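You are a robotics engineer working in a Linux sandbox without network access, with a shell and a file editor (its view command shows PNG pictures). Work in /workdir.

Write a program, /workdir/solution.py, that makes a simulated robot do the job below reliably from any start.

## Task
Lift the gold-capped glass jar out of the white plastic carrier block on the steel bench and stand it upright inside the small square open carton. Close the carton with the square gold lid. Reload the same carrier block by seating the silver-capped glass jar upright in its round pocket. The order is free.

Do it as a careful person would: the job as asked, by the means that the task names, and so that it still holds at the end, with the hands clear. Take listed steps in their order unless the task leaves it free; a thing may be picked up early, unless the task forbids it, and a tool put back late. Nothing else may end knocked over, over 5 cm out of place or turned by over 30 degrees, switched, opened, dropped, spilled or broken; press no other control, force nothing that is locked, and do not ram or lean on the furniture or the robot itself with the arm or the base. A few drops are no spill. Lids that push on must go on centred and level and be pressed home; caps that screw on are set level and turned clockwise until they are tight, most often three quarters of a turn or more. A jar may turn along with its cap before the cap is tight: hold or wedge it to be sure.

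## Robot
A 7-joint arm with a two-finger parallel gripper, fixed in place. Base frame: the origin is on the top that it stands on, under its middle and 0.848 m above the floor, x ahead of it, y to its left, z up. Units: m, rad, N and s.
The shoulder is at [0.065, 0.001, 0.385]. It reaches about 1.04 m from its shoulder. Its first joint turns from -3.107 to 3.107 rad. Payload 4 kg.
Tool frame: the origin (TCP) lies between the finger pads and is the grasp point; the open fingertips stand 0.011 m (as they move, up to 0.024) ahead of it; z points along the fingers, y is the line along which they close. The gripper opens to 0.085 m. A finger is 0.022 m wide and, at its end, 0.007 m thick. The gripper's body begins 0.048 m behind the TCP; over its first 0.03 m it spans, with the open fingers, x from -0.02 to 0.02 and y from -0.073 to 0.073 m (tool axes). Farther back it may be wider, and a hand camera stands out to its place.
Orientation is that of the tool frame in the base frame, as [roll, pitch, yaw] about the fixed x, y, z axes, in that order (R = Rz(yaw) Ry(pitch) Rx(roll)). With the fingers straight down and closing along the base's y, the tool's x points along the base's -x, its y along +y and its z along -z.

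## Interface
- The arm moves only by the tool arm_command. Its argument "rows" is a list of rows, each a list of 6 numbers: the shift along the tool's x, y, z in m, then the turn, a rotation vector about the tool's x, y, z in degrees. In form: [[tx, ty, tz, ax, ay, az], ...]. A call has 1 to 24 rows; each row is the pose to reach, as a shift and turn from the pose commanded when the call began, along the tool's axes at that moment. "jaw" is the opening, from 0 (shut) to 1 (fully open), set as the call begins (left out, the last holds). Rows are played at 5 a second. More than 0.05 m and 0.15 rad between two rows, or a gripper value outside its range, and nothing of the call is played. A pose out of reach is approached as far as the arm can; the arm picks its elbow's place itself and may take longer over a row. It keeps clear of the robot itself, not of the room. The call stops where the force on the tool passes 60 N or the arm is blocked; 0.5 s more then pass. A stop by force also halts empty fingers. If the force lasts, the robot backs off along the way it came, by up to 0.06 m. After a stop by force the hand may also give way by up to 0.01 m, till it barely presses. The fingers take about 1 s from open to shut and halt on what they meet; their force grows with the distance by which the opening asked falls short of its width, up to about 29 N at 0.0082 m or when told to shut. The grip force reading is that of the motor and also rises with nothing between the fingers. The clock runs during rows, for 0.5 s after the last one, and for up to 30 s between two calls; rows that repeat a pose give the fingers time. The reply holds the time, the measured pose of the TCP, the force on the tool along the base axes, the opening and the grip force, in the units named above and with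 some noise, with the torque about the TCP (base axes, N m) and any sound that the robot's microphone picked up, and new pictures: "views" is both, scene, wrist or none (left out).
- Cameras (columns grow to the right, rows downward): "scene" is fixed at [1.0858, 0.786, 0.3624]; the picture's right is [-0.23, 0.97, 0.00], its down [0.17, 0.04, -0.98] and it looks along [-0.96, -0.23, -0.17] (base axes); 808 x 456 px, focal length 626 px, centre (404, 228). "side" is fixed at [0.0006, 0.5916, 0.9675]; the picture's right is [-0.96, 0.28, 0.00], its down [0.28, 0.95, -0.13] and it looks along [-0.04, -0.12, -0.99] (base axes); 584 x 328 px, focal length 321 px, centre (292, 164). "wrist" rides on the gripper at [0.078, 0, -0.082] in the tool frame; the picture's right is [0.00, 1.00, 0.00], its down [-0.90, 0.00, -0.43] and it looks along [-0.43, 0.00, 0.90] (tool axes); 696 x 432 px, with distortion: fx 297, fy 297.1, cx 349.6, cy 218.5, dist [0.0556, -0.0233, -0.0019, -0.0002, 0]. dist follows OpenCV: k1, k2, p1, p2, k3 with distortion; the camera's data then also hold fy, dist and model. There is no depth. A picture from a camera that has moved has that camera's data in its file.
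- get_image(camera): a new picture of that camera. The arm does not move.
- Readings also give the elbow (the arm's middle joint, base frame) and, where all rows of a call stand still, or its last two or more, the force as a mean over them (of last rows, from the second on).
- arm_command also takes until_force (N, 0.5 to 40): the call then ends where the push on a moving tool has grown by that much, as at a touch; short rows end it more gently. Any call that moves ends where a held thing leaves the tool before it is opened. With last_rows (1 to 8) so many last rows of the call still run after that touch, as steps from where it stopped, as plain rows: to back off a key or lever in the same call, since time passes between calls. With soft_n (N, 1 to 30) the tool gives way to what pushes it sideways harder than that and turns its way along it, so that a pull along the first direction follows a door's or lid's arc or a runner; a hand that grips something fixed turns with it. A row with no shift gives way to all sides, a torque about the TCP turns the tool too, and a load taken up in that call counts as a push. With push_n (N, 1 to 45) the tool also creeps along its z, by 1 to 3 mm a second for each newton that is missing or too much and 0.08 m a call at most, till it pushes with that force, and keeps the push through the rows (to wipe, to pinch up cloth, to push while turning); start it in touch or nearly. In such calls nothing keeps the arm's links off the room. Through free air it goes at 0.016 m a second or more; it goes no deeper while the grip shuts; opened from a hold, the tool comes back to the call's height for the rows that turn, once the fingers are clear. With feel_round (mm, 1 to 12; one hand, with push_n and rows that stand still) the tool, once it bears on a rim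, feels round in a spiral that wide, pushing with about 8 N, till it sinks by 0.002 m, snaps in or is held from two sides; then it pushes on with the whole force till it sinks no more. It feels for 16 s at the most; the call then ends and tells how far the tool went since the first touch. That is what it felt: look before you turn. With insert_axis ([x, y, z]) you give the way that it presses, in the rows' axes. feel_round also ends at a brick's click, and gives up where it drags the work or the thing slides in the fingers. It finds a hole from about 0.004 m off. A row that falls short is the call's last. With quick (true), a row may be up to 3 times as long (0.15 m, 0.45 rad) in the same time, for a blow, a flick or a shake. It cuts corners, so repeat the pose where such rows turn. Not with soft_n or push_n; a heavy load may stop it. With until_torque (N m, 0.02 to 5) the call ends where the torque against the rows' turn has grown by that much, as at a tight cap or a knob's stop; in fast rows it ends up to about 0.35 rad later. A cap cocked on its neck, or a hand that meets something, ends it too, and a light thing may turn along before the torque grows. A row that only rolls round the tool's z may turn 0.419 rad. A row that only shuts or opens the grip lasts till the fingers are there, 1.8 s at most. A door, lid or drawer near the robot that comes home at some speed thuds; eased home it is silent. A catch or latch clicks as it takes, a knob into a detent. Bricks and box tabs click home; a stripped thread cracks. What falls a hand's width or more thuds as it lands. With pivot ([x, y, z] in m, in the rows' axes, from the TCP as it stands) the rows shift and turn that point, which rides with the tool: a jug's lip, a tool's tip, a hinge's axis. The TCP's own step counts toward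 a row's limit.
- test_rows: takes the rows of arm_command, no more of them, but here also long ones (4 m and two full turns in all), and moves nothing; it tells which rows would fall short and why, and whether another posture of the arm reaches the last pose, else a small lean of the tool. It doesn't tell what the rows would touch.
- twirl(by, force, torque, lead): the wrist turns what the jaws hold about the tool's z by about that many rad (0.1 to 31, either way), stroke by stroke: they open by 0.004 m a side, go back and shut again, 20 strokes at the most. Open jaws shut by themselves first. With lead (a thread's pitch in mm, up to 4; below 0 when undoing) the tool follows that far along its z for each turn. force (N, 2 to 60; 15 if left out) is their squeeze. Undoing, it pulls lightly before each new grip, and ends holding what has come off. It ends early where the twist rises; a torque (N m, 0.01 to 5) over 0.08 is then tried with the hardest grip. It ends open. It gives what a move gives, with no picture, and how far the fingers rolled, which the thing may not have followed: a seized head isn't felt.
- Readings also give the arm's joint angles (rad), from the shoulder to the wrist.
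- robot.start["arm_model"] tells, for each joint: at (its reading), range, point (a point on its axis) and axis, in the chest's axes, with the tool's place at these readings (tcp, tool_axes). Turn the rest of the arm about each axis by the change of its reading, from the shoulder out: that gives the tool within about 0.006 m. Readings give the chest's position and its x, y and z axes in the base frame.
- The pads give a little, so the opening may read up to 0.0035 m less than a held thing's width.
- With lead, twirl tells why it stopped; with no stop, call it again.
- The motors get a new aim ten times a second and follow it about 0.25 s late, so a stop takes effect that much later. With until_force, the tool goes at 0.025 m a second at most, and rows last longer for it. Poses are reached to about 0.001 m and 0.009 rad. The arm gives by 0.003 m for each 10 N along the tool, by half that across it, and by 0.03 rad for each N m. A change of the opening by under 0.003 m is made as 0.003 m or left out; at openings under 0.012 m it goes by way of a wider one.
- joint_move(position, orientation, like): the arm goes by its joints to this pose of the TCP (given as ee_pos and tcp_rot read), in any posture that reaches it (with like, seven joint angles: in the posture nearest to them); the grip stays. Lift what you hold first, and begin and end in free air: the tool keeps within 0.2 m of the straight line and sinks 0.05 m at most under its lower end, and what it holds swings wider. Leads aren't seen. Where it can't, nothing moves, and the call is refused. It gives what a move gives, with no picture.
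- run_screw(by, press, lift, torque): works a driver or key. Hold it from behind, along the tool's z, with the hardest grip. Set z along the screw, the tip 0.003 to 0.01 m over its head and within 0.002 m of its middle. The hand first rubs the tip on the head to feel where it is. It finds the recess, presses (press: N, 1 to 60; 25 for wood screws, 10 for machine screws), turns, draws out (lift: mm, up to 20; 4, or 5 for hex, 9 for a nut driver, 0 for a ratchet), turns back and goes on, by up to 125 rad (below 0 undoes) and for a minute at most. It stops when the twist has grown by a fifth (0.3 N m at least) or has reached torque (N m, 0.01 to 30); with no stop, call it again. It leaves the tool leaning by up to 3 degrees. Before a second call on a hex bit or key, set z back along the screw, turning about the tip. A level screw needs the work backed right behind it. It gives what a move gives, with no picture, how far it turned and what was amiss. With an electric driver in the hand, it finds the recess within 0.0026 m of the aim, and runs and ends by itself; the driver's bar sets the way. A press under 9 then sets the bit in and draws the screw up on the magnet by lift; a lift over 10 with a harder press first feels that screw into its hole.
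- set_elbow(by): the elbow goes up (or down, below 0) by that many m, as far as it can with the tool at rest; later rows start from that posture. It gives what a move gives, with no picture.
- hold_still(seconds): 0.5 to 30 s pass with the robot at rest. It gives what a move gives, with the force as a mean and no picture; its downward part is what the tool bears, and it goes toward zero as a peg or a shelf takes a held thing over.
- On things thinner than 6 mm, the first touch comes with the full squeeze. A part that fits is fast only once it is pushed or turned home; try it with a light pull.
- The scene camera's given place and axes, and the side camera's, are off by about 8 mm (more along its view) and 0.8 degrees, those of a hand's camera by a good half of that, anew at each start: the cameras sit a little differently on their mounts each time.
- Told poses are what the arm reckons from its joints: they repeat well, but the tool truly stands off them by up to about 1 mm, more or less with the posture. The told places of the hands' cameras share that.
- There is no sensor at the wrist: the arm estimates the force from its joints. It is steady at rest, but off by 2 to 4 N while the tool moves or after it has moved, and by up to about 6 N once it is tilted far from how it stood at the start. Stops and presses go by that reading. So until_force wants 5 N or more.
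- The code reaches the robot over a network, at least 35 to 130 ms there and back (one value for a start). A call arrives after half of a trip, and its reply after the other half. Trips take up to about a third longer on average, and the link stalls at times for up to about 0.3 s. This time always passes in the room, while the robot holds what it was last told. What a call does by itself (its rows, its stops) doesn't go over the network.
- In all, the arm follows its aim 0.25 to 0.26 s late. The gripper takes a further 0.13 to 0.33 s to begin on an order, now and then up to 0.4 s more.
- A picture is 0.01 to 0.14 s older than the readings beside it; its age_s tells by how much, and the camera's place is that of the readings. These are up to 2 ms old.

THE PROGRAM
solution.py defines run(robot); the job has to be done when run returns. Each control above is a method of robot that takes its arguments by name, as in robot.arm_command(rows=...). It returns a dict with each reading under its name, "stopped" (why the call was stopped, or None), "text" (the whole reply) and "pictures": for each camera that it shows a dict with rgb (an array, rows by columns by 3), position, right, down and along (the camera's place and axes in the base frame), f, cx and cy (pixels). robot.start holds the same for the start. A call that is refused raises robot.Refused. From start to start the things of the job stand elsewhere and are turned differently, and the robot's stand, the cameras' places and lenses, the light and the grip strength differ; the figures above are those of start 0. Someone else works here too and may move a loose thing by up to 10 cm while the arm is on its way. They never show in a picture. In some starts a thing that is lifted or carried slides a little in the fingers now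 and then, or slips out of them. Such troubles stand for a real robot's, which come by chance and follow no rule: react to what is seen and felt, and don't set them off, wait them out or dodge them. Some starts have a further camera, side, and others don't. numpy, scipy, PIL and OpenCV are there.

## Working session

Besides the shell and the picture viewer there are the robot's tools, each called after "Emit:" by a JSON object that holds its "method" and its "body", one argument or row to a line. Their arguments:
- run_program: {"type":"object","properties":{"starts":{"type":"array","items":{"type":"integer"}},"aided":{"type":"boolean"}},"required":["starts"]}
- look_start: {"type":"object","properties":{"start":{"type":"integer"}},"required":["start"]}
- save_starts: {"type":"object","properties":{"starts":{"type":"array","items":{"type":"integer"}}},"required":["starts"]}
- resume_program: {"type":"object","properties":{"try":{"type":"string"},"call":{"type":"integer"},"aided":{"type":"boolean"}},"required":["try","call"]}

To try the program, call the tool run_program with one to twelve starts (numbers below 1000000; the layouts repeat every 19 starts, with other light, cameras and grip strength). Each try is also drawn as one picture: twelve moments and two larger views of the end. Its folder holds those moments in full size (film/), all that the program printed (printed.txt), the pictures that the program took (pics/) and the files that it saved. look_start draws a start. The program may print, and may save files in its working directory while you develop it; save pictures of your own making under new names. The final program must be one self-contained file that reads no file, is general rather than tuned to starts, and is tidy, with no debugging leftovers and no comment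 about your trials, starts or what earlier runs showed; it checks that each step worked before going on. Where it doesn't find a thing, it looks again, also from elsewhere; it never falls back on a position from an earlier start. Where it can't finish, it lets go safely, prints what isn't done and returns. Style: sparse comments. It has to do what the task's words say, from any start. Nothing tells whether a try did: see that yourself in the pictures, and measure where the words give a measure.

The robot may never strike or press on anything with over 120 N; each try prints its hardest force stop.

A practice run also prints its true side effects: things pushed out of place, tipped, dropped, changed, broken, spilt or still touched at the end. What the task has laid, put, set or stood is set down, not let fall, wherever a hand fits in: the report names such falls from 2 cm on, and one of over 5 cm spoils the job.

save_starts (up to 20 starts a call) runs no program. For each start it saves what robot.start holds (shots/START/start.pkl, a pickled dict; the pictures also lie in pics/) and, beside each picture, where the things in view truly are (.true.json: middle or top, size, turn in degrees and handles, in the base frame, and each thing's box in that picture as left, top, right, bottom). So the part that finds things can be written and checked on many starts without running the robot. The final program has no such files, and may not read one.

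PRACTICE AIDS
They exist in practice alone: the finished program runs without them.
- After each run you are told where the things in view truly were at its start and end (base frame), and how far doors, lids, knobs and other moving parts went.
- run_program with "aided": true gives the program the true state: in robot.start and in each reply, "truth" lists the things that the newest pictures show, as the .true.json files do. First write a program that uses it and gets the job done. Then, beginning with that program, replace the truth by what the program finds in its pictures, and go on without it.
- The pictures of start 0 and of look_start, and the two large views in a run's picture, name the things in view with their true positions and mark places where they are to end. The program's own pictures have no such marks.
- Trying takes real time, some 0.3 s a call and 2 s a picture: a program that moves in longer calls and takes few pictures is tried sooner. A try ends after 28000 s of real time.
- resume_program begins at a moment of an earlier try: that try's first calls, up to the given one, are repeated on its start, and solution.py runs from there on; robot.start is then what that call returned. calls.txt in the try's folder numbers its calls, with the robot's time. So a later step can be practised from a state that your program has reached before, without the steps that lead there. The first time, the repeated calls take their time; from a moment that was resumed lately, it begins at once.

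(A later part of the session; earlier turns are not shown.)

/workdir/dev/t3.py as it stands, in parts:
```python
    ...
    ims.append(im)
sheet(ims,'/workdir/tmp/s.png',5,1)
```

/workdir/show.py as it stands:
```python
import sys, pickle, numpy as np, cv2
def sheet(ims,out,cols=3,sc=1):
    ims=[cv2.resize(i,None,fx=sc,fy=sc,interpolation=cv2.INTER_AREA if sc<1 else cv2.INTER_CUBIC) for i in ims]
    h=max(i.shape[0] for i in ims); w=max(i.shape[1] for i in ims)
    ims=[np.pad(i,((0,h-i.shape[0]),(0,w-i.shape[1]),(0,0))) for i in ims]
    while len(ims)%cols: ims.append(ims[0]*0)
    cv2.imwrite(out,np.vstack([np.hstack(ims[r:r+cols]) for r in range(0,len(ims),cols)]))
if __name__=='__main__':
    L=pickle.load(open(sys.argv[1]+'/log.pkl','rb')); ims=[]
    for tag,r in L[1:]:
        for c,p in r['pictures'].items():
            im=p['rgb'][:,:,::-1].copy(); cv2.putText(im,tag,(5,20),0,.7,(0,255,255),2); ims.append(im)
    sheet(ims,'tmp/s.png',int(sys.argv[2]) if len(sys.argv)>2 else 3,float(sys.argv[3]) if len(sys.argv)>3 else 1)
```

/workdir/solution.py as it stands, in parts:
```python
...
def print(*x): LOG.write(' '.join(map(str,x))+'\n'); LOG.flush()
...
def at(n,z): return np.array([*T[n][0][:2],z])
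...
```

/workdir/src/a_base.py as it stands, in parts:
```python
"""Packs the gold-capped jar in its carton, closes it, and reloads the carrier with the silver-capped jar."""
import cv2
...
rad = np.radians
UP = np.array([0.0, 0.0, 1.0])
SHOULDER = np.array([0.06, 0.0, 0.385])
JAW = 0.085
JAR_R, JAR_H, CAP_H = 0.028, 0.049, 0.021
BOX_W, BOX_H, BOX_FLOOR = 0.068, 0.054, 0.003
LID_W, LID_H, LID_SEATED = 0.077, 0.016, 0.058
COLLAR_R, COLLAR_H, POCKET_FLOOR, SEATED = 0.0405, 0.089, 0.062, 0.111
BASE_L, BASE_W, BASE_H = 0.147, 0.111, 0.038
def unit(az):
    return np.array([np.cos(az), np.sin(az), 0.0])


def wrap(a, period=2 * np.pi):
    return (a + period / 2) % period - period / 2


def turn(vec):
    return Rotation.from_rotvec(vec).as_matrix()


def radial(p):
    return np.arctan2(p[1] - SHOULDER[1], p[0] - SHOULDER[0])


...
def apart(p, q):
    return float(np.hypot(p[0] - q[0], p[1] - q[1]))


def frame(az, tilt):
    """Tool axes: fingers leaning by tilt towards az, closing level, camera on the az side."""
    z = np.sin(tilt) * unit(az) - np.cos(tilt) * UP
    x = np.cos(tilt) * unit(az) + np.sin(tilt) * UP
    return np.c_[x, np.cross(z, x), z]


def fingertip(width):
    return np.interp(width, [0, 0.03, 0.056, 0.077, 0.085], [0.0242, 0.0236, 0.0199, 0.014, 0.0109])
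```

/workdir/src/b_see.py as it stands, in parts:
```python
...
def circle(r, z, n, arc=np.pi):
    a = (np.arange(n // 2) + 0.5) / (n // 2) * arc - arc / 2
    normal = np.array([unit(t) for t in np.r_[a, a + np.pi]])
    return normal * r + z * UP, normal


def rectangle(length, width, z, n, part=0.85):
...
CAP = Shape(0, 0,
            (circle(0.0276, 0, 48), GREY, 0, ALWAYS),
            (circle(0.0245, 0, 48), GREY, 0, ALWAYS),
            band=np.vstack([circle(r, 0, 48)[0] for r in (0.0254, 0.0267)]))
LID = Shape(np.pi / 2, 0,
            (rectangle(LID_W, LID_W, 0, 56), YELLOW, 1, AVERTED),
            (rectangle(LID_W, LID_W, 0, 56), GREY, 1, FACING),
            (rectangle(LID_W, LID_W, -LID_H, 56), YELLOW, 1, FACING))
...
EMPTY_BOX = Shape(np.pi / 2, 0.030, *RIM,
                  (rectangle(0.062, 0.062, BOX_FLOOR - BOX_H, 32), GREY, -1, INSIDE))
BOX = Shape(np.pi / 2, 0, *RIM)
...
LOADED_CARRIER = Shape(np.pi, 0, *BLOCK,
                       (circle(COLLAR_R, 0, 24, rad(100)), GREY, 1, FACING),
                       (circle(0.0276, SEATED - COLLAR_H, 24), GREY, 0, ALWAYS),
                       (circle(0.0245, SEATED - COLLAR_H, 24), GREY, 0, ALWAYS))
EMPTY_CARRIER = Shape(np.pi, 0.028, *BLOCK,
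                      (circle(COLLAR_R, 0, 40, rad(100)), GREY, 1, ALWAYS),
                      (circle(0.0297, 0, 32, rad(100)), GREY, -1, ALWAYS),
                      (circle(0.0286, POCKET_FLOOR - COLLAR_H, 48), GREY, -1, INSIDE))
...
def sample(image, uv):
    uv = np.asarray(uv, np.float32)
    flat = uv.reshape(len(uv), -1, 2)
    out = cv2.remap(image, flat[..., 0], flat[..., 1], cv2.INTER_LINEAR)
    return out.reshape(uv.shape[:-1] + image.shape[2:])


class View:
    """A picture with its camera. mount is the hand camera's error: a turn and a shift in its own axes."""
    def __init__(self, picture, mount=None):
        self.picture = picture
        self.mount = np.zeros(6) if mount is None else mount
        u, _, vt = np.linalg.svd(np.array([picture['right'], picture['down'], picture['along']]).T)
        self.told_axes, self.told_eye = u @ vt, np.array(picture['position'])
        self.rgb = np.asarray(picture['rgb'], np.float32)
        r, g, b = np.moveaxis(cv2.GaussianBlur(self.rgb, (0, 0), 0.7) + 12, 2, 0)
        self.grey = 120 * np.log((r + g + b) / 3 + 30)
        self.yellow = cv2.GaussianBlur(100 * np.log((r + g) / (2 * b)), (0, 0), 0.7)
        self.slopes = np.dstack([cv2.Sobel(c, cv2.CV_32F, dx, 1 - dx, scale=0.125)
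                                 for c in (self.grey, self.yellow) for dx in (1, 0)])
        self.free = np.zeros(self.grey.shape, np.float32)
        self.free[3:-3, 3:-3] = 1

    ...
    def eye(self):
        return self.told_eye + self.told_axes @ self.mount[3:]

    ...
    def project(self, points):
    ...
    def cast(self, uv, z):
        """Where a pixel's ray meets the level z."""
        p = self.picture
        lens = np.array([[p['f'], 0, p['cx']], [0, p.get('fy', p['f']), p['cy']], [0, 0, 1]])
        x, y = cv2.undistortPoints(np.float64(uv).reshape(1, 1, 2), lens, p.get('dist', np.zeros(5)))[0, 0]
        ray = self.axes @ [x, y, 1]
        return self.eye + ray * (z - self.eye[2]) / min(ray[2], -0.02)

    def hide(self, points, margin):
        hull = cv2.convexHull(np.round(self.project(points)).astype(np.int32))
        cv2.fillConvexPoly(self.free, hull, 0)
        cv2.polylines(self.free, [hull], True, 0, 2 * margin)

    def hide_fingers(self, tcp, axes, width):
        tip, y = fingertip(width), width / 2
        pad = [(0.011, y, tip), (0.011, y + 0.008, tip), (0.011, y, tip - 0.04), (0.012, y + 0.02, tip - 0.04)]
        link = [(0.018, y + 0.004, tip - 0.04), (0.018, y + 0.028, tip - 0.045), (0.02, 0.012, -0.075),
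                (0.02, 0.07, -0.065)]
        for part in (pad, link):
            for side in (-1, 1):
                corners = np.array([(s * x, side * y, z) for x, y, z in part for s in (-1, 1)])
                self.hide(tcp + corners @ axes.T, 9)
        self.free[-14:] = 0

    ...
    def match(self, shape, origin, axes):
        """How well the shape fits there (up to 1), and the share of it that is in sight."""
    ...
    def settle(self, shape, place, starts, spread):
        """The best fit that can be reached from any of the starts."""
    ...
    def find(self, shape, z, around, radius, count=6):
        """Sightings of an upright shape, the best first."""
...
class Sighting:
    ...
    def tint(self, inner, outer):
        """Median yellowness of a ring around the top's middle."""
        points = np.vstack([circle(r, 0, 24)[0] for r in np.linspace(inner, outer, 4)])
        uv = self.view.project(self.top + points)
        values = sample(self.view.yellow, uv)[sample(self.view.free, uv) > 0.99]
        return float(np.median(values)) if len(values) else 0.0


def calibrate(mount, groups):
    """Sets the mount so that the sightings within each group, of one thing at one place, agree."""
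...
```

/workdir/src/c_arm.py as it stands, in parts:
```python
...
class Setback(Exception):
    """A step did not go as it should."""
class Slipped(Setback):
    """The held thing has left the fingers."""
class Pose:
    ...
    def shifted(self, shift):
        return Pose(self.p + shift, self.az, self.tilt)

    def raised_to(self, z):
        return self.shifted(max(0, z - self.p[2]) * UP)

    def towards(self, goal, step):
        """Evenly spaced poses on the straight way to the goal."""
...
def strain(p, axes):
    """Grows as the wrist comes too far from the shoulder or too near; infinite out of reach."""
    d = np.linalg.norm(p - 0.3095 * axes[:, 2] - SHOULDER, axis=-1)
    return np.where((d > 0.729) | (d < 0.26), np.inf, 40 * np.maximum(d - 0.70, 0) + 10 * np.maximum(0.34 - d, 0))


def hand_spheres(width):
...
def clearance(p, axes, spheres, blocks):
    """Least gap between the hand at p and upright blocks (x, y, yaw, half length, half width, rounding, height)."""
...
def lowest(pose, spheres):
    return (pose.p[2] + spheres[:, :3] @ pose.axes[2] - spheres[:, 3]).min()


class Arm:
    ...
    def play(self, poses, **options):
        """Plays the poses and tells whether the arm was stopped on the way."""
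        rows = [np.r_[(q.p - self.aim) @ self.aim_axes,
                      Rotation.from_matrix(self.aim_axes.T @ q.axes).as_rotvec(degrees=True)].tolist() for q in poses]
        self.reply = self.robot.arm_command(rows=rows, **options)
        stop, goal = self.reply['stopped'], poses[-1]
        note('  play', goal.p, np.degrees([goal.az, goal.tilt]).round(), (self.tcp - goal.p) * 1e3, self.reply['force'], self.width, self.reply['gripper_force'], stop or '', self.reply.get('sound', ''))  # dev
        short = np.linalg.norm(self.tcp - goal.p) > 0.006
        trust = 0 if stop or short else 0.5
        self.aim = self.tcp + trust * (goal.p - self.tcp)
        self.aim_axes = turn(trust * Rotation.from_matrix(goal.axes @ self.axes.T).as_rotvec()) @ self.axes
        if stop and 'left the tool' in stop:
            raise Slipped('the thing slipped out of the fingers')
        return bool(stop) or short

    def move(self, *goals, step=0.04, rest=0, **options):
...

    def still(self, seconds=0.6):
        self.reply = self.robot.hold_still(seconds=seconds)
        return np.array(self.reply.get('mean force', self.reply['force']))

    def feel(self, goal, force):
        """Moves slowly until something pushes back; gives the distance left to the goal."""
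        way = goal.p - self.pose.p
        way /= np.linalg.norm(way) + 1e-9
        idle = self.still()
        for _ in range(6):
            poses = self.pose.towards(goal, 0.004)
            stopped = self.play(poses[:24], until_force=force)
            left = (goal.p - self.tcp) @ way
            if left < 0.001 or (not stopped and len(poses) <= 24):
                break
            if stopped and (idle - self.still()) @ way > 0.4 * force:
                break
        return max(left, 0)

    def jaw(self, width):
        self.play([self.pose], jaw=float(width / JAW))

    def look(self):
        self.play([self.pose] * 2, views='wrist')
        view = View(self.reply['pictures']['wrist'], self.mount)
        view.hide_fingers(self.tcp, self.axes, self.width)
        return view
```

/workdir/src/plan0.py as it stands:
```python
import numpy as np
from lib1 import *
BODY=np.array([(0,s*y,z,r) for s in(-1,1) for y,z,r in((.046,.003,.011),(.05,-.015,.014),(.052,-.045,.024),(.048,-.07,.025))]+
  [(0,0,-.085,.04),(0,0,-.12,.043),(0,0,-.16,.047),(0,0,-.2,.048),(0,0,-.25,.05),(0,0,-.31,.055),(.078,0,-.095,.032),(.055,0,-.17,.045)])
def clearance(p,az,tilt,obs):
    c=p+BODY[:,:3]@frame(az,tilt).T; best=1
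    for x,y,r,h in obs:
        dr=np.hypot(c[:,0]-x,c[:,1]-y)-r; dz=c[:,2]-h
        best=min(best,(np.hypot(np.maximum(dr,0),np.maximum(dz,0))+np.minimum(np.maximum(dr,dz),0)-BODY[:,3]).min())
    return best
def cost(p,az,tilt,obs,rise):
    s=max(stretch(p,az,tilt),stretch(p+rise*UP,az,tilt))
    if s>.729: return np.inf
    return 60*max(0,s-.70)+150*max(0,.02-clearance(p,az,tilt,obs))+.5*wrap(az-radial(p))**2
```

```bash
cd /workdir && python3 - <<'E'
s=open('src/c_arm.py').read()
s=s.replace('''        rows = [np.r_[(q.p - self.aim) @ self.aim_axes,
                      Rotation.from_matrix(self.aim_axes.T @ q.axes).as_rotvec(degrees=True)].tolist() for q in poses]
''','''        rows = [np.r_[(q.p - self.aim) @ self.aim_axes,
                      Rotation.from_matrix(self.aim_axes.T @ q.axes).as_rotvec(degrees=True)].tolist() for q in poses]
''')
s=s.replace('''    def still(self, seconds=0.6):
        self.reply = self.robot.hold_still(seconds=seconds)
        return np.array(self.reply.get('mean force', self.reply['force']))
''','''    def stay(self, rows, **options):
        self.reply = self.robot.arm_command(rows=[[0.0] * 6] * rows, **options)
        note('  stay', options, self.reply['force'], self.width, self.reply['gripper_force'], self.reply['stopped'] or '', self.reply.get('sound', ''))  # dev
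        return np.array(self.reply.get('mean force', self.reply['force']))
''')
s=s.replace("self.still()","self.stay(2)").replace("self.play([self.pose], jaw=float(width / JAW))","self.stay(1, jaw=float(width / JAW))").replace("self.play([self.pose] * 2, views='wrist')","self.stay(2, views='wrist')")
open('src/c_arm.py','w').write(s)
E
cat > src/d_bench.py <<'E'
from c_arm import *  # build: drop

# ---------------------------------------------------------------- what stands where


class Thing:
    """top is the middle of its top; None while its place is unknown."""

    def __init__(self, name, shape, z):
        self.name, self.shape, self.z = name, shape, z
        self.top, self.yaw, self.sightings = None, 0.0, []

    def put(self, top, yaw=None, shape=None):
        self.top, self.z, self.sightings = np.array(top), top[2], []
        self.yaw = self.yaw if yaw is None else yaw
        self.shape = shape or self.shape

    def points(self):
        return self.top + self.shape.points @ turn(self.yaw * UP).T


def credible(sighting, share=0.6):
    reach = np.linalg.norm(sighting.local)
    good = {CAP: 0.66, LID: 0.8, BOX: 0.72, EMPTY_BOX: 0.72}.get(sighting.shape, 0.62)
    return (sighting.score > good and sighting.share > share
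            and abs(sighting.height - sighting.z) < 0.005 + 0.1 * reach ** 2
            and (sighting.shape is not LID or sighting.tint(0.005, 0.03) > sighting.tint(0.07, 0.09) + 15))


def crossing(sightings):
    """The point nearest to the sightings' rays, and how far it lies from them."""
    rays = [s.view.axes @ s.local / np.linalg.norm(s.local) for s in sightings]
    across = [np.eye(3) - np.outer(r, r) for r in rays]
    point = np.linalg.lstsq(np.vstack(across), np.concatenate([a @ s.view.eye for a, s in zip(across, sightings)]),
                            rcond=None)[0]
    return point, max(np.linalg.norm(a @ (point - s.view.eye)) for a, s in zip(across, sightings))


def crowding(sighting):
    """The share of edges in a ring around a thing; near 0 on the bare bench."""
    size = sighting.shape.size
    ring = np.vstack([circle(size + r, 0, 60)[0] for r in np.arange(0.008, 0.03, 0.002)])
    uv = sighting.view.project(at(sighting.top, sighting.z * 0.6) + ring)
    slope = np.linalg.norm(sample(sighting.view.slopes, uv)[:, :2], axis=1)[sample(sighting.view.free, uv) > 0.99]
    return float(np.mean(slope > 3)) if len(slope) else 0.0


def rank(views, shape, z):
    """Groups of sightings in several wide views that may be one thing of that shape, the likeliest first."""
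    found = [v.find(shape, z, v.cast((v.picture['cx'], 0.8 * v.picture['cy']), z), 0.42, 16 if shape is CAP else 8)
             for v in views]
    found = [[s for s in f if s.score > 0.5 and s.share > 0.5 and apart(s.top, SHOULDER) < 1.05] for f in found]
    ranked = []
    for seed in sum(found, []):
        group = [max(near, key=lambda s: s.score) for f in found
                 if (near := [s for s in f if apart(s.top, seed.top) < 0.015])]
        if any(set(group) & set(other) for _, other in ranked):
            continue
        point, miss = crossing(group) if len(group) > 1 else (at(seed.top, z + 0.02), 0)
        merit = (np.mean([s.score - 0.6 * crowding(s) for s in group]) - 8 * abs(point[2] - z) - 20 * miss)
        ranked.append((merit, group))
    ranked.sort(key=lambda r: -r[0])
    note('rank', z, [(round(m, 2), len(g), g[-1].top[:2].round(3).tolist()) for m, g in ranked[:3]])  # dev
    return [group for merit, group in ranked if merit > 0.3]


def lid_bearing(pictures):
    """The direction in which the fixed cameras show the gold lid, if they do."""
    found = []
    for picture in pictures.values():
        view = View(picture)
        mask = (view.yellow > np.median(view.yellow) + 20).astype(np.uint8)
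        _, _, stats, middles = cv2.connectedComponentsWithStats(mask)
        for k in np.argsort(-stats[:, 4])[1:10]:
            spot = view.cast(middles[k], LID_H / 2)
            if stats[k, 4] > 60 and 0.25 < apart(spot, SHOULDER) < 1.1:
                found += [s for s in view.find(LID, LID_H, spot, 0.06, 2) if s.score > 0.6 and s.share > 0.8]
    return radial(max(found, key=lambda s: s.score).top) if found else None


class Bench:
    """Keeps track of the things, and moves the hand among them."""

    def __init__(self, robot):
        self.arm = Arm(robot)
        self.carrier = Thing('carrier block', LOADED_CARRIER, COLLAR_H)
        self.carton = Thing('carton', EMPTY_BOX, BOX_H)
        self.lid = Thing('lid', LID, LID_H)
        self.gold = Thing('gold-capped jar', CAP, SEATED)
        self.silver = Thing('silver-capped jar', CAP, JAR_H)
        self.things = (self.lid, self.carton, self.carrier, self.gold, self.silver)
        self.groups, self.wide, self.view, self.held = [], [], None, None
        self.bearing = lid_bearing(robot.start['pictures'])
        if self.bearing is None:
            self.bearing = radial(self.arm.tcp)

    def blocks(self, *without):
        out = []
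        for t in self.things:
            if t.top is None or t in without or (self.held and t is self.held.thing):
                continue
            x, y = t.top[:2]
            if t is self.carrier:
                out += [(x, y, t.yaw, BASE_L / 2, BASE_W / 2, 0, BASE_H + 0.003), (x, y, 0, 0, 0, COLLAR_R, COLLAR_H)]
            elif t.shape is CAP:
                out.append((x, y, 0, 0, 0, JAR_R, t.z))
            else:
                half = (LID_W if t is self.lid else BOX_W) / 2
                out.append((x, y, t.yaw, half, half, 0, t.z))
        return out

    def spheres(self):
        hand = hand_spheres(self.arm.width)
        return np.vstack([hand, self.held.spheres()]) if self.held else hand

    def travel(self, goal, rest=2):
        """Goes to the goal by the lowest way that is clear."""
        spheres, blocks, here = self.spheres(), self.blocks(), self.arm.pose

        def gap(pose):
            return clearance(pose.p, pose.axes, spheres, blocks)

        margin = min(0.015, gap(here) - 0.001, gap(goal) - 0.001)
        far = apart(here.p, goal.p) > 0.03
        first, last = (q.shifted(far * max(0, 0.035 - lowest(q, spheres)) * UP) for q in (here, goal))
        routes = [[first, last, goal]] + [[first.raised_to(z), last.raised_to(z), goal]
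                                          for z in np.arange(min(first.p[2], last.p[2]), 0.33, 0.015)]

        def faults(route):
            path = [q for a, b in zip([here] + route, route) for q in a.towards(b, 0.01)]
            return sum(max(0, margin - gap(q)) + 0.001 * np.isinf(strain(q.p, q.axes)) for q in path)

        route = next((r for r in routes if not faults(r)), None) or min(routes, key=faults)
        self.arm.move(*route, step=0.02 if self.held else 0.04, rest=rest)

    def look(self):
        self.view = self.arm.look()
        if self.held:
            self.held.check(self.view, self.arm)
        return self.view

    def vantage(self, thing, near, lift=0.0):
        """A clear pose, turned like near and close to it, from which the hand's camera sees the thing."""
        back, side, up = np.mgrid[-0.04:0.241:0.02, -0.12:0.121:0.04, lift:lift + 0.221:0.02].reshape(3, -1)
        shifts = -back[:, None] * unit(near.az) + side[:, None] * near.axes[:, 1] + up[:, None] * UP
        places = near.p + shifts
        points = np.vstack([thing.points()[::3], thing.top + circle(thing.shape.size * 0.75 + 0.012, 0, 12)[0]])
        as_now = self.view.tcp + (points - places[:, None]) @ near.axes @ self.view.tool.T
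        hidden = 1 - sample(self.view.free, self.view.project(as_now)).mean(1)
        spheres = self.spheres()
        gap = np.minimum(clearance(places, near.axes, spheres, self.blocks()), lowest(near, spheres) + up - 0.025)
        cost = (np.linalg.norm(shifts * [1, 1, 2 if self.held else 1], axis=1) + np.abs(side) + 1.5 * hidden
                + 100 * np.maximum(0.011 - gap, 0) + 0.02 * strain(places, near.axes))
        if not np.isfinite(cost.min()):
            raise Setback(f'the {thing.name} is out of reach')
        return near.shifted(shifts[cost.argmin()])

    def spot(self, thing, radius=0.012, share=0.6):
        """Looks for the thing in the newest picture; gives how far it has moved, or None if it isn't seen."""
        found = self.view.find(thing.shape, thing.z, thing.top, radius, 2 if radius < 0.02 else 8)
        note('spot', thing.name, radius, [(s.top[:2].round(4).tolist(), round(s.score, 2), round(s.share, 2), round((s.height - s.z) * 1e3, 1)) for s in found[:2]])  # dev
        others = [t for t in self.things if t is not thing and t.shape is thing.shape and t.top is not None]
        found = [s for s in found if credible(s, share) and all(apart(s.top, t.top) > 0.03 for t in others)]
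        if not found:
            return None
        seen = found[0]
        moved = apart(seen.top, thing.top)
        if thing.shape.period:
            moved += abs(wrap(seen.yaw - thing.yaw, thing.shape.period)) * thing.shape.size
        if moved > 0.007:
            thing.sightings = []
        self.record(thing, [seen])
        return moved

    def record(self, thing, sightings):
        if not thing.sightings:
            self.groups.append(thing.sightings)
        thing.sightings += sightings
        if not self.held:
            calibrate(self.arm.mount, self.groups[-10:])
        thing.top, thing.yaw = sightings[-1].top, sightings[-1].yaw
        if thing is self.carrier:
            for jar in (self.gold, self.silver):
                if jar.z == SEATED:
                    jar.top = at(thing.top, SEATED)

    def overhead(self, spot, height, swing=0.0):
        """A pose within reach whose camera is about that far from the spot and looks at it."""
        for tilt in rad(np.arange(15, 66, 5)):
            axes = frame(radial(spot) + swing, tilt)
            p = spot - axes @ [0.078 - 0.24 * height, 0, 0.97 * height - 0.083]
            if strain(p, axes) < 0.5:
                break
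        return Pose(p, radial(spot) + swing, tilt)

    def observe(self, thing, near, lift=0.0):
        """Finds the thing again from close by; gives how far it has moved."""
        self.travel(self.vantage(thing, near, lift))
        self.look()
        moved = self.spot(thing)
        if moved is None:
            moved = self.spot(thing, 0.13)
        if moved is None:
            self.travel(self.vantage(thing, near, lift + 0.14).shifted(-0.04 * unit(near.az)))
            self.look()
            moved = self.spot(thing, 0.15)
        if moved is None:
            thing.top = None
            raise Setback(f'the {thing.name} is not where it was')
        return moved

    def survey(self, bearing):
        """Three wide views of the bench in that direction, from well above everything."""
        self.arm.move(self.arm.pose.raised_to(0.2))
        self.wide = []
        for reach, side, swing in ((0.38, 0.10, -10), (0.46, -0.07, 20), (0.62, 0.07, -5)):
            place = at(SHOULDER, 0.47) + reach * unit(bearing) + side * unit(bearing + np.pi / 2)
            self.arm.move(self.arm.pose.raised_to(0.47), Pose(place, bearing + rad(swing), rad(28)), rest=2)
            self.wide.append(self.look())

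    def discover(self):
        """Finds all things whose place is unknown."""
        def missing():
            return [t for t in self.things if t.top is None and t.z != SEATED]

        for offset in (0, 25, -25, 70, -70):
            if not missing():
                return
            self.survey(self.bearing + rad(offset))
            guesses = {}
            for thing in missing():
                guesses[thing] = rank(self.wide, thing.shape, thing.z)[:3]
                if guesses[thing]:
                    thing.sightings = []
                    self.record(thing, guesses[thing][0])
            for k, (thing, groups) in enumerate(guesses.items()):
                for group in groups:
                    thing.top, thing.yaw = group[-1].top, group[-1].yaw
                    self.travel(self.overhead(thing.top, 0.26, rad(35) * (-1) ** k))
                    self.look()
                    if self.spot(thing) is not None or self.spot(thing, 0.13) is not None:
                        break
                    thing.sightings.clear()
                    thing.top, thing.sightings = None, []
            note('mount', self.arm.mount * 1e3, [(t.name, t.top, np.degrees(t.yaw).round()) for t in self.things])  # dev
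        if missing():
            raise Setback('not found: ' + ', '.join(t.name for t in missing()))
E
python3 - <<'E'
s=open('/workdir/src/b_see.py').read()
s=s.replace('''    def hide_fingers(self, tcp, axes, width):
''','''    def hide_fingers(self, tcp, axes, width):
        self.tcp, self.tool = tcp, axes
''').replace("self.hide(tcp + corners @ axes.T, 9)","self.hide(tcp + corners @ axes.T, 6 if self.mount.any() else 22)")
s=s.replace("        self.free = np.zeros(self.grey.shape, np.float32)\n","        self.tcp = self.tool = None\n        self.free = np.zeros(self.grey.shape, np.float32)\n")
open('/workdir/src/b_see.py','w').write(s)
E
cat > src/e_job.py <<'E'
from d_bench import *  # build: drop

# ---------------------------------------------------------------- the job


class Held:
    """A thing in the fingers: the middle of its top and its axes, in the tool's frame."""

    def __init__(self, thing, tcp, tool):
        self.thing = thing
        self.origin, self.axes = (thing.top - tcp) @ tool, tool.T @ turn(thing.yaw * UP)

    def corners(self):
        lid = self.thing.shape is LID
        rim = rectangle(LID_W, LID_W, 0, 16, 1)[0] if lid else circle(JAR_R, 0, 16)[0]
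        return self.origin + np.vstack([rim, rim - (LID_H if lid else JAR_H) * UP, [0 * UP]]) @ self.axes.T

    def spheres(self):
        corners = self.corners()
        return np.c_[corners, np.zeros(len(corners))]

    def lean(self):
        """The tool's tilt at which the thing is upright."""
        return np.arctan2(self.axes[0, 2], -self.axes[2, 2])

    def pose_for(self, top, az):
        return Pose(top - frame(az, self.lean()) @ self.origin, az, self.lean())

    def check(self, view, arm):
        """Follows the thing if it has slid or turned in the fingers."""
        shape, tool = self.thing.shape, arm.axes
        origin, axes = arm.tcp + tool @ self.origin, tool @ self.axes
        out = np.cross(tool[:, 1], UP)

        def place(v):
            return origin + v[0] * out + v[1] * tool[:, 1] + v[2] * UP, turn(v[3] * tool[:, 1]) @ axes

        spread = [0.003, 0.001, 0.003, 0.05]
        best = view.settle(shape, place, [np.zeros(4)], spread)
        score = view.match(shape, *place(best))[0]
        if score < 0.8 or np.linalg.norm(best[:3]) > 0.001:
            starts = [(x, 0, z, a) for x in np.arange(-4, 5) * 0.002 for z in np.arange(-7, 4) * 0.002
                      for a in rad(np.arange(-24, 25, 8))]
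            other = view.settle(shape, place, starts, spread)
            if view.match(shape, *place(other))[0] > score + 0.03:
                best, score = other, view.match(shape, *place(other))[0]
        note('held', self.thing.name, round(score, 2), best[:3] * 1e3, np.degrees(best[3]).round(1))  # dev
        if score < 0.55:
            raise Slipped(f'the {self.thing.name} no longer sits in the fingers')
        if np.linalg.norm(best[:3]) > 0.001 or abs(best[3]) > rad(3):
            origin, axes = place(best)
            self.origin, self.axes = (origin - arm.tcp) @ tool, tool.T @ axes
        view.hide(arm.tcp + self.corners() @ tool.T, 5)


def grasp(top, az, tilt, width, depth):
    """The pose at which the pads' lowest corners reach that deep down a thing's sides."""
    axes = frame(az, tilt)
    behind = 0.011 * np.cos(2 * tilt) * (1 - 0.5 * np.sin(2 * tilt))
    return Pose(top - behind * unit(az) - depth * UP - fingertip(width) * axes[:, 2] + 0.011 * axes[:, 0], az, tilt)


class Job(Bench):
    def grip_of(self, thing):
        """Width and depth of the grip."""
        return (LID_W, 0.013) if thing is self.lid else (2 * JAR_R, 0.012 if thing is self.gold else 0.016)

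    def best_grasp(self, thing, site, z, tilt, width):
        """Cost and pose of the best grip on the thing with its top at height z over the site."""
        outward = radial(site.top)
        if thing is self.lid:
            headings = outward + wrap(site.yaw - outward, np.pi / 2) + rad([0, -90, 90])
        else:
            headings = outward + rad(np.arange(-75, 76, 15))
        spheres, blocks = hand_spheres(width), self.blocks(thing, site)
        options = []
        for az in headings:
            pose = grasp(at(site.top, z), az, tilt, *self.grip_of(thing))
            gap = clearance(pose.p, pose.axes, spheres, blocks)
            cost = (strain(pose.p + np.outer([0, 0.05], UP), pose.axes).max() + 0.5 * (az - outward) ** 2
                    + 100 * max(0, 0.02 - gap) + (np.inf if gap < 0.002 else 0))
            options.append((cost, pose))
        return min(options, key=lambda o: o[0])

    def plan(self, thing, target, z):
        """The grip that suits both the place where the thing is and where it is to go."""
        options = []
        for tilt in rad(np.arange(0, 61, 5)):
            cost, pose = self.best_grasp(thing, thing, thing.z, tilt, JAW)
            options.append((cost + self.best_grasp(thing, target, z, tilt, JAW)[0] + 0.6 * tilt, pose))
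        cost, pose = min(options, key=lambda o: o[0])
        note('plan', thing.name, round(cost, 2), np.degrees([pose.az, pose.tilt]).round())  # dev
        return pose if np.isfinite(cost) else None

    def pick(self, thing, target, z):
        arm = self.arm
        width, depth = self.grip_of(thing)
        arm.jaw(JAW)
        for _ in range(6):
            pose = self.plan(thing, target, z)
            if pose is None:
                raise Setback(f'there is no way to carry the {thing.name}')
            if self.observe(thing, pose, 0.06) > 0.01:
                continue
            az = pose.az + (wrap(thing.yaw - pose.az, np.pi / 2) if thing is self.lid else 0)
            self.travel(grasp(thing.top, az, pose.tilt, width, depth).shifted((depth + 0.012) * UP))
            self.look()
            moved = self.spot(thing)
            if moved is None or moved > 0.004:
                continue
            pose = grasp(thing.top, az, pose.tilt, width, depth)
            arm.move(pose.shifted((depth + 0.004) * UP))
            if arm.feel(pose, 8) < 0.003:
                self.look()
                moved = self.spot(thing)
                if moved is not None and moved < 0.004:
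                    break
            arm.move(pose.shifted(0.04 * UP))
        else:
            raise Setback(f'the fingers did not get round the {thing.name}')
        # The card lid bears only a light squeeze.
        for opening in (0.0795, 0.0756) if thing is self.lid else (0.052,):
            arm.jaw(opening)
        self.look()
        if self.spot(thing) is None or (thing is not self.lid and arm.width < 0.0535):
            self.let_go()
            raise Setback(f'the fingers missed the {thing.name}')
        self.held = Held(thing, arm.tcp, arm.axes)
        self.held.check(self.view, arm)
        arm.move(arm.pose.shifted((0.04 if thing.z == SEATED else 0.02) * UP), step=0.01)

    def let_go(self):
        self.held = None
        self.arm.jaw(min(JAW, self.arm.width + 0.012))
        self.arm.move(self.arm.pose.shifted(0.03 * UP), step=0.015)
        self.arm.jaw(JAW)

    def place(self, target, z, entry):
        """Lowers the held thing until its top is at z on the target; entry is the top's height at first touch."""
        arm, held = self.arm, self.held
        thing = held.thing

        def seat(az):
            if thing is self.lid:
                az += wrap(target.yaw - az, np.pi / 2)
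            return held.pose_for(at(target.top, z), az)

        rise = (entry - z) * UP
        for _ in range(6):
            cost, pose = self.best_grasp(thing, target, z, held.lean(), JAW)
            if not np.isfinite(cost):
                raise Setback(f'the {target.name} is out of reach')
            if self.observe(target, seat(pose.az).shifted(rise), 0.014) > 0.01:
                continue
            self.travel(seat(pose.az).shifted(rise + 0.012 * UP))
            self.look()
            score, share = self.view.match(target.shape, target.top, turn(target.yaw * UP))
            note('above', round(score, 2), round(share, 2))  # dev
            goal = seat(pose.az)
            arm.move(goal.shifted(rise + 0.004 * UP), step=0.01, rest=1)
            # The fingers do not fit into the carton.
            short = max(0, BOX_H + 0.0015 - lowest(goal, hand_spheres(arm.width))) if thing is self.gold else -0.001
            left = arm.feel(goal.shifted(short * UP), 9)
            self.look()
            top = arm.tcp + arm.axes @ held.origin
            note('in', left, top - at(target.top, z), np.degrees(held.lean() - goal.tilt))  # dev
            if top[2] < z + short + 0.005 and abs(held.lean() - goal.tilt) < rad(7):
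                self.let_go()
                thing.put(at(target.top, z), target.yaw)
                target.sightings = []
                return
            arm.move(arm.pose.raised_to(goal.p[2] + rise[2] + 0.014), step=0.01)
        raise Setback(f'the {thing.name} did not go home')

    def press_lid(self):
        arm = self.arm
        near = arm.pose
        self.observe(self.lid, near, 0.0)
        arm.jaw(0)
        pose = grasp(self.lid.top, near.az, near.tilt, 0, 0)
        self.travel(pose.shifted(0.012 * UP))
        left = arm.feel(pose.shifted(-0.008 * UP), 10)
        note('pressed', left, lowest(arm.pose, hand_spheres(0)))  # dev
        arm.move(pose.shifted(0.04 * UP))
        arm.jaw(JAW)

    def work(self):
        self.discover()
        self.pick(self.gold, self.carton, JAR_H + BOX_FLOOR)
        self.carrier.shape = EMPTY_CARRIER
        self.place(self.carton, JAR_H + BOX_FLOOR, JAR_H + BOX_H)
        self.carton.shape = BOX
        self.observe(self.carton, self.arm.pose)
        self.spot(self.gold)
        self.pick(self.lid, self.carton, LID_SEATED)
        self.place(self.carton, LID_SEATED, BOX_H + LID_H)
        self.press_lid()
        self.pick(self.silver, self.carrier, SEATED)
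        self.place(self.carrier, SEATED, COLLAR_H + JAR_H)
        self.observe(self.silver, self.arm.pose)


def run(robot):
    try:
        Job(robot).work()
    except Setback as trouble:
        print('Not done:', trouble)
E
cat > dev/rec.py <<'E'


import pickle as _pk, traceback as _tb
np.set_printoptions(precision=4, suppress=True, linewidth=250, legacy='1.25')
_LOG = open('log.txt', 'w'); _CALLS = []


def note(*x):
    _LOG.write('%3d ' % len(_CALLS) + ' '.join(map(str, x)) + '\n'); _LOG.flush()


class _Rec:
    def __init__(s, r): s.r, s.start, s.Refused = r, r.start, r.Refused
    def __getattr__(s, n):
        def f(**k):
            out = getattr(s.r, n)(**k); _CALLS.append((n, k, out)); return out
        return f


_run = run


def run(robot):
    try: _run(_Rec(robot))
    except Exception: note(_tb.format_exc()); print(_tb.format_exc()[-300:])
    finally: _pk.dump((robot.start, _CALLS), open('calls.pkl', 'wb'))
E
cat > build.py <<'E'
import sys,glob,re
mode=sys.argv[1]; parts=[]
for f in sorted(glob.glob('/workdir/src/[a-z]_*.py')):
    L=[l for l in open(f).read().split('\n') if not l.endswith('# build: drop') and not (mode=='final' and l.endswith('# dev'))]
    parts.append('\n'.join(L).strip('\n'))
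s='\n\n\n'.join(parts)+'\n'
if mode!='final':
    for extra in sys.argv[2:]: s+=open(extra).read()
    s+=open('/workdir/dev/rec.py').read()
open('/workdir/solution.py','w').write(s); print(len(s.split('\n')),'lines')
E
python3 build.py dev && python3 -m py_compile solution.py
```

```text
977 lines
```

Emit:
{"method": "run_program", "body": {
  "starts": [1]
}}

```text
start 1: the program ran to its end; ended at 112 s after 55 calls; force stops 0; side effects: none; picture: runs/012_start1/film.png
truly, at the start (base frame, m): gold-capped cream jar middle [0.025, 0.5, 0.083], turned -90.0 degrees; gift box top [0.04, 0.854, 0.003], turned -143.0 degrees; carton lid middle [0.14, 0.664, 0.008], turned -15.0 degrees; jar carton middle [0.04, 0.854, 0.027], turned -143.0 degrees; silver-capped cream jar middle [0.21, 0.54, 0.021], turned -90.0 degrees; puck top [0.025, 0.5, 0.062], turned -90.0 degrees; jar cap middle [0.025, 0.5, 0.1], turned -90.0 degrees; jar puck middle [0.025, 0.5, 0.044], turned -90.0 degrees; jar cap middle [0.21, 0.54, 0.038], turned -90.0 degrees
truly, at the end (base frame, m): gift box top [0.04, 0.854, 0.003], turned -143.0 degrees; carton lid middle [0.141, 0.664, 0.008], turned -15.0 degrees; jar carton middle [0.04, 0.854, 0.027], turned -143.0 degrees; silver-capped cream jar middle [0.21, 0.54, 0.021], turned -90.0 degrees; puck top [0.026, 0.5, 0.062], turned -90.0 degrees; jar cap middle [0.21, 0.54, 0.038], turned -90.0 degrees; jar puck middle [0.026, 0.5, 0.044], turned -90.0 degrees; jar cap middle [0.037, 0.855, 0.042], turned -95.0 degrees; inner plug middle [0.364, 0.672, 0.007], turned -90.0 degrees; packing drawer middle [0.052, 0.52, -0.11], slid to 0.0 (shut 0.0, open 0.34); inner plug middle [0.364, 0.607, 0.007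], turned -90.0 degrees; inner plug middle [0.364, 0.736, 0.007], turned -90.0 degrees; inner plug middle [0.364, 0.543, 0.007], turned -90.0 degrees; closure tray middle [0.4, 0.64, 0.006], turned -90.0 degrees; jar cap middle [0.435, 0.672, 0.015], turned -90.0 degrees; jar cap middle [0.435, 0.607, 0.015], turned -90.0 degrees
truly, parts that move: press lever turns from 0 (shut) to 90 (open) degrees: -0 at the start, -0 to -0 on the way, -0 at the end; press ram slides from 0 (shut) to 56 (open) mm: -0 at the start, -0 to -0 on the way, -0 at the end; packing drawer slides from 0 (shut) to 340 (open) mm: 0 at the start, 0 to 0 on the way, 0 at the end; outfeed start button slides from 0 (shut) to 3 (open) mm: -0 at the start, -0 to -0 on the way, -0 at the end; capper button slides from 0 (shut) to 3 (open) mm: -0 at the start, -0 to -0 on the way, -0 at the end; outfeed stop button slides from 0 (shut) to 3 (open) mm: -0 at the start, -0 to -0 on the way, -0 at the end; check scale tare button slides from 0 (shut) to 2 (open) mm: -0 at the start, -0 to -0 on the way, -0 at the end
Not done: the fingers missed the lid
```

```bash
cd /workdir && cut -c1-210 runs/012_start1/log.txt | sed 's/stopped in row \([0-9]*\): the force on the tool changed.*got/TOUCH\1/'; wc -l src/*
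```

```text
  1   play [-0.0623  0.455   0.3693] [180.  -0.] [0. 0. 0.] [0.0, 0.0, -0.1] 0.0851 0.2  
  2   play [0.005  0.3891 0.47  ] [73. 28.] [-0.1717 -0.0654 -0.3   ] [-0.6, 1.4, 0.4] 0.0851 0.0  
  3   stay {'views': 'wrist'} [-0.6, 1.4, 0.4] 0.0851 0.2  
  4   play [0.1831 0.4487 0.47  ] [103.  28.] [ 0.1627 -0.3062  0.    ] [-1.7, 1.9, 1.4] 0.0851 0.1  
  5   stay {'views': 'wrist'} [-1.7, 1.9, 1.4] 0.0851 0.2  
  6   play [0.0627 0.6239 0.47  ] [78. 28.] [-1.3399 -0.2331  0.1   ] [0.2, -0.6, 1.3] 0.0851 0.0  
  7   stay {'views': 'wrist'} [0.3, -0.6, 1.4] 0.0851 0.1  
  7 rank 0.016 [(0.83, 3, [0.14, 0.667]), (0.56, 2, [0.04, 0.866]), (0.15, 1, [0.337, 0.857])]
  7 rank 0.054 [(0.71, 1, [0.04, 0.853]), (0.53, 1, [0.321, 0.906]), (0.42, 1, [0.52, 0.5])]
  7 rank 0.089 [(0.9, 3, [0.025, 0.497]), (0.42, 1, [0.395, 0.366]), (0.31, 1, [0.389, 0.691])]
  7 rank 0.049 [(0.95, 2, [0.211, 0.538]), (0.47, 1, [0.005, 0.501]), (0.43, 1, [0.349, 0.655])]
  8   play [0.168  0.6104 0.1754] [118.  15.] [ 0.5145 -0.5744 -0.3971] [-1.6, 0.8, 2.1] 0.0851 0.1  
  9   stay {'views': 'wrist'} [-1.5, 0.8, 2.0] 0.0851 0.2  
  9 spot lid 0.012 [([0.142, 0.6639], 0.98, 1.0, 3.5)]
 10   play [-0.0068  0.7828  0.2008] [56. 25.] [0.2178 0.1121 0.8456] [-0.9, 0.5, 1.3] 0.0851 0.0  
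 11   stay {'views': 'wrist'} [-0.9, 0.5, 1.4] 0.0851 0.0  
 11 spot carton 0.012 [([0.0402, 0.8536], 0.92, 1.0, 0.0)]
 12   play [0.0623 0.4536 0.2484] [129.  15.] [ 0.0387 -0.1751 -0.5971] [-0.7, 0.4, 3.0] 0.0851 0.2  
 13   stay {'views': 'wrist'} [-0.6, 0.4, 3.0] 0.0851 0.0  
 13 spot carrier block 0.012 [([0.0261, 0.5007], 0.96, 1.0, 1.5)]
 14   play [0.1646 0.5028 0.2084] [39. 15.] [ 0.2839  0.6255 -0.2971] [-1.6, -0.3, 2.6] 0.0851 0.1  
 15   stay {'views': 'wrist'} [-1.6, -0.4, 2.5] 0.0851 0.1  
 15 spot silver-capped jar 0.012 [([0.2109, 0.5403], 1.0, 1.0, -0.7)]
 15 mount [-4.8281  4.5166 -2.2573 -1.7075  0.2314  5.1376] [('lid', array([0.1412, 0.6641, 0.016 ]), 75.0), ('carton', array([0.0402, 0.8539, 0.054 ]), 37.0), ('carrier block', array([0.0253, 0.5008, 0.089 ]),
 16   stay {'jaw': 1.0} [-1.7, -0.3, 2.6] 0.0851 0.1  
 16 plan gold-capped jar 0.31 [94. 30.]
 17   play [0.0256 0.4973 0.1817] [94. 30.] [ 0.1256 -0.3591  0.0661] [0.8, 0.0, 1.7] 0.0851 0.1  
 18   stay {'views': 'wrist'} [0.7, -0.1, 1.7] 0.0851 0.1  
 18 spot gold-capped jar 0.012 [([0.0262, 0.5008], 0.98, 1.0, -0.4)]
 19   play [0.0265 0.4972 0.1457] [94. 30.] [-0.059  -0.5136  0.5661] [-0.5, -0.3, 1.1] 0.0851 0.1  
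 20   stay {'views': 'wrist'} [-0.5, -0.3, 1.1] 0.0851 0.0  
 20 spot gold-capped jar 0.012 [([0.0264, 0.5006], 0.98, 1.0, -0.1)]
 21   play [0.0267 0.4971 0.1377] [94. 30.] [-0.3713  0.5433  0.1661] [-0.2, -0.7, 1.8] 0.0851 0.0  
 22   stay {} [-0.3, -0.7, 1.8] 0.0851 0.0  
 23   play [0.0267 0.4971 0.1217] [94. 30.] [-0.1713 -0.3567 -0.3339] [-0.4, 0.8, 1.1] 0.0851 0.2  
 24   stay {'views': 'wrist'} [-0.5, 0.8, 1.0] 0.0851 0.1  
 24 spot gold-capped jar 0.012 [([0.0263, 0.5005], 1.0, 1.0, 0.0)]
 25   stay {'jaw': 0.6117647058823529} [-2.5, 1.0, 0.9] 0.0555 17.4  
 26   stay {'views': 'wrist'} [-2.7, 1.1, 0.9] 0.0555 17.4  
 26 spot gold-capped jar 0.012 [([0.0268, 0.5007], 1.01, 0.77, -0.1)]
 26 held gold-capped jar 1.01 [0.0247 0.0112 0.0472] 0.4
 27   play [0.0266 0.4969 0.1616] [94. 30.] [0.3143 0.5216 0.333 ] [1.1, 0.6, -1.6] 0.0555 17.3  
 28   play [0.0414 0.7698 0.1278] [91. 30.] [-0.4902 -0.2566 -0.9938] [-1.0, 0.2, 0.4] 0.0555 17.0  
 29   stay {'views': 'wrist'} [-1.0, 0.2, 0.5] 0.0555 17.4  
 29 held gold-capped jar 1.02 [-0.0485  0.037   0.1295] 0.2
 29 spot carton 0.012 [([0.0399, 0.8545], 0.89, 1.0, 0.3)]
 30   play [0.0392 0.8503 0.1258] [91. 30.] [ 0.2692 -0.4311 -0.6938] [0.1, -1.3, -1.2] 0.0555 17.1  
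 31   stay {'views': 'wrist'} [0.0, -1.3, -1.2] 0.0555 17.5  
 31 held gold-capped jar 1.03 [-0.0707  0.0506  0.1808] 0.1
 31 above 0.97 0.13
 32   play [0.0392 0.8503 0.1178] [91. 30.] [-0.6308  0.0689  0.1062] [0.4, 0.4, -0.7] 0.0555 17.2  
 33   stay {} [0.4, 0.4, -0.7] 0.0555 17.1  
 34   play [0.0392 0.8503 0.0768] [91. 30.] [-0.2308  0.2689 -0.9167] [0.1, 0.5, 2.4] 0.0555 17.2  
 35   stay {'views': 'wrist'} [0.1, 0.5, 2.5] 0.0555 17.7  
 35 held gold-capped jar 1.01 [0.3123 0.1172 0.8547] 0.2
 35 in 0 [-0.0001  0.0004  0.0136] 0.0
 36   stay {'jaw': 0.7941176470588235} [0.1, 0.4, 3.2] 0.0676 0.0  
 37   play [0.0391 0.8505 0.1064] [91. 30.] [0.1846 0.4344 0.7417] [-0.9, -0.1, -0.5] 0.0676 0.0  
 38   stay {'jaw': 1.0} [-0.9, -0.1, -0.5] 0.0851 0.1  
 39   play [0.041  0.7707 0.1067] [91. 30.] [ 0.3442 -0.8019  0.1708] [-2.4, 1.3, 2.2] 0.0851 0.1  
 40   stay {'views': 'wrist'} [-2.5, 1.3, 2.1] 0.0851 0.1  
 40 spot carton 0.012 [([0.0414, 0.8529], 0.77, 1.0, -1.1)]
 40 spot gold-capped jar 0.012 [([0.038, 0.8562], 0.93, 1.0, 1.6)]
 41   stay {'jaw': 1.0} [-2.4, 1.3, 2.1] 0.0851 0.1  
 41 plan lid 1.33 [75. 45.]
 42   play [0.1356 0.6427 0.0807] [75. 45.] [0.0744 0.4428 0.0223] [-0.4, 1.3, 0.9] 0.0851 0.0  
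 43   stay {'views': 'wrist'} [-0.4, 1.2, 0.9] 0.0851 0.0  
 43 spot lid 0.012 [([0.1409, 0.664], 0.98, 1.0, 2.2)]
 44   play [0.1402 0.6618 0.0457] [75. 45.] [ 0.1271 -0.3004 -0.7777] [0.6, 1.3, 3.1] 0.0851 0.0  
 45   stay {'views': 'wrist'} [0.7, 1.2, 3.2] 0.0851 0.0  
 45 spot lid 0.012 [([0.141, 0.6638], 0.98, 1.0, 1.1)]
 46   play [0.1403 0.6617 0.0377] [75. 45.] [-0.245   0.3984 -0.6777] [-0.6, 1.4, 3.7] 0.0851 0.1  
 47   stay {} [-0.8, 1.4, 3.7] 0.0851 0.1  
 48   play [0.1403 0.6617 0.0207] [75. 45.] [ 0.255  -0.0016  0.5223] [-0.8, 1.2, 2.7] 0.0851 0.1  
 49   stay {'views': 'wrist'} [-0.8, 0.9, 2.7] 0.0851 0.0  
 49 spot lid 0.012 [([0.1408, 0.664], 0.98, 0.61, 1.0)]
 50   stay {'jaw': 0.9352941176470587} [-1.2, 0.6, 1.9] 0.079 0.1  
 51   stay {'jaw': 0.8894117647058823} [-1.2, 0.7, 2.0] 0.0768 1.7  
 52   stay {'views': 'wrist'} [-1.2, 0.7, 1.9] 0.0768 1.5  
 52 spot lid 0.012 [([0.1415, 0.6639], 0.98, 0.45, 0.5), ([0.1391, 0.6546], 0.39, 0.41, 0.5)]
 53   stay {'jaw': 1.0} [-0.2, 0.9, 1.2] 0.0851 0.1  
 54   play [0.1405 0.6617 0.0509] [75. 45.] [-0.0725 -0.4008  0.0612] [-1.3, 1.5, -1.9] 0.0851 0.0  
 55   stay {'jaw': 1.0} [-1.4, 1.5, -1.8] 0.0851 0.0  
      0 src/__pycache__
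     52 src/a_base.py
    302 src/b_see.py
    142 src/c_arm.py
    247 src/d_bench.py
    207 src/e_job.py
     14 src/plan0.py
    964 totalwc: src/__pycache__: Is a directory
```

```bash
cd /workdir && cat > dev/pic.py <<'E'
# pic.py RUN cols scale idx...   (idx as in log.txt; 'all' = every picture)
import sys,pickle,cv2; sys.path.insert(0,'/workdir')
from show import sheet
st,C=pickle.load(open(f'/workdir/runs/{sys.argv[1]}/calls.pkl','rb')); ims=[]
idx=range(1,len(C)+1) if sys.argv[4]=='all' else [j for a in sys.argv[4:] for j in (range(int(a.split('-')[0]),min(len(C),int(a.split('-')[-1]))+1))]
for i in idx:
    for c,p in (C[i-1][2].get('pictures') or {}).items():
        im=p['rgb'][:,:,::-1].copy(); cv2.putText(im,str(i),(5,28),0,1,(0,255,255),2); ims.append(im)
sheet(ims,'/workdir/tmp/s.png',int(sys.argv[2]),float(sys.argv[3]))
E
cat > lg.sh <<'E'
# lg.sh RUN [from] [to] [width]: log without plain moves
awk -v a=${2:-0} -v b=${3:-9999} '$1>=a && $1<=b || $1!~/^[0-9]+$/' /workdir/runs/$1/log.txt | grep -v -E "^ *[0-9]+   (stay|play).*[0-9]  $" | sed 's/stopped in row \([0-9]*\): the force on the tool changed.*got/TOUCH\1/; s/-capped jar//g; s/array//g' | cut -c1-${4:-170}
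E
python3 dev/pic.py 012_start1 3 .85 3 5 7 29 40 52
```

```text
(no output)
```

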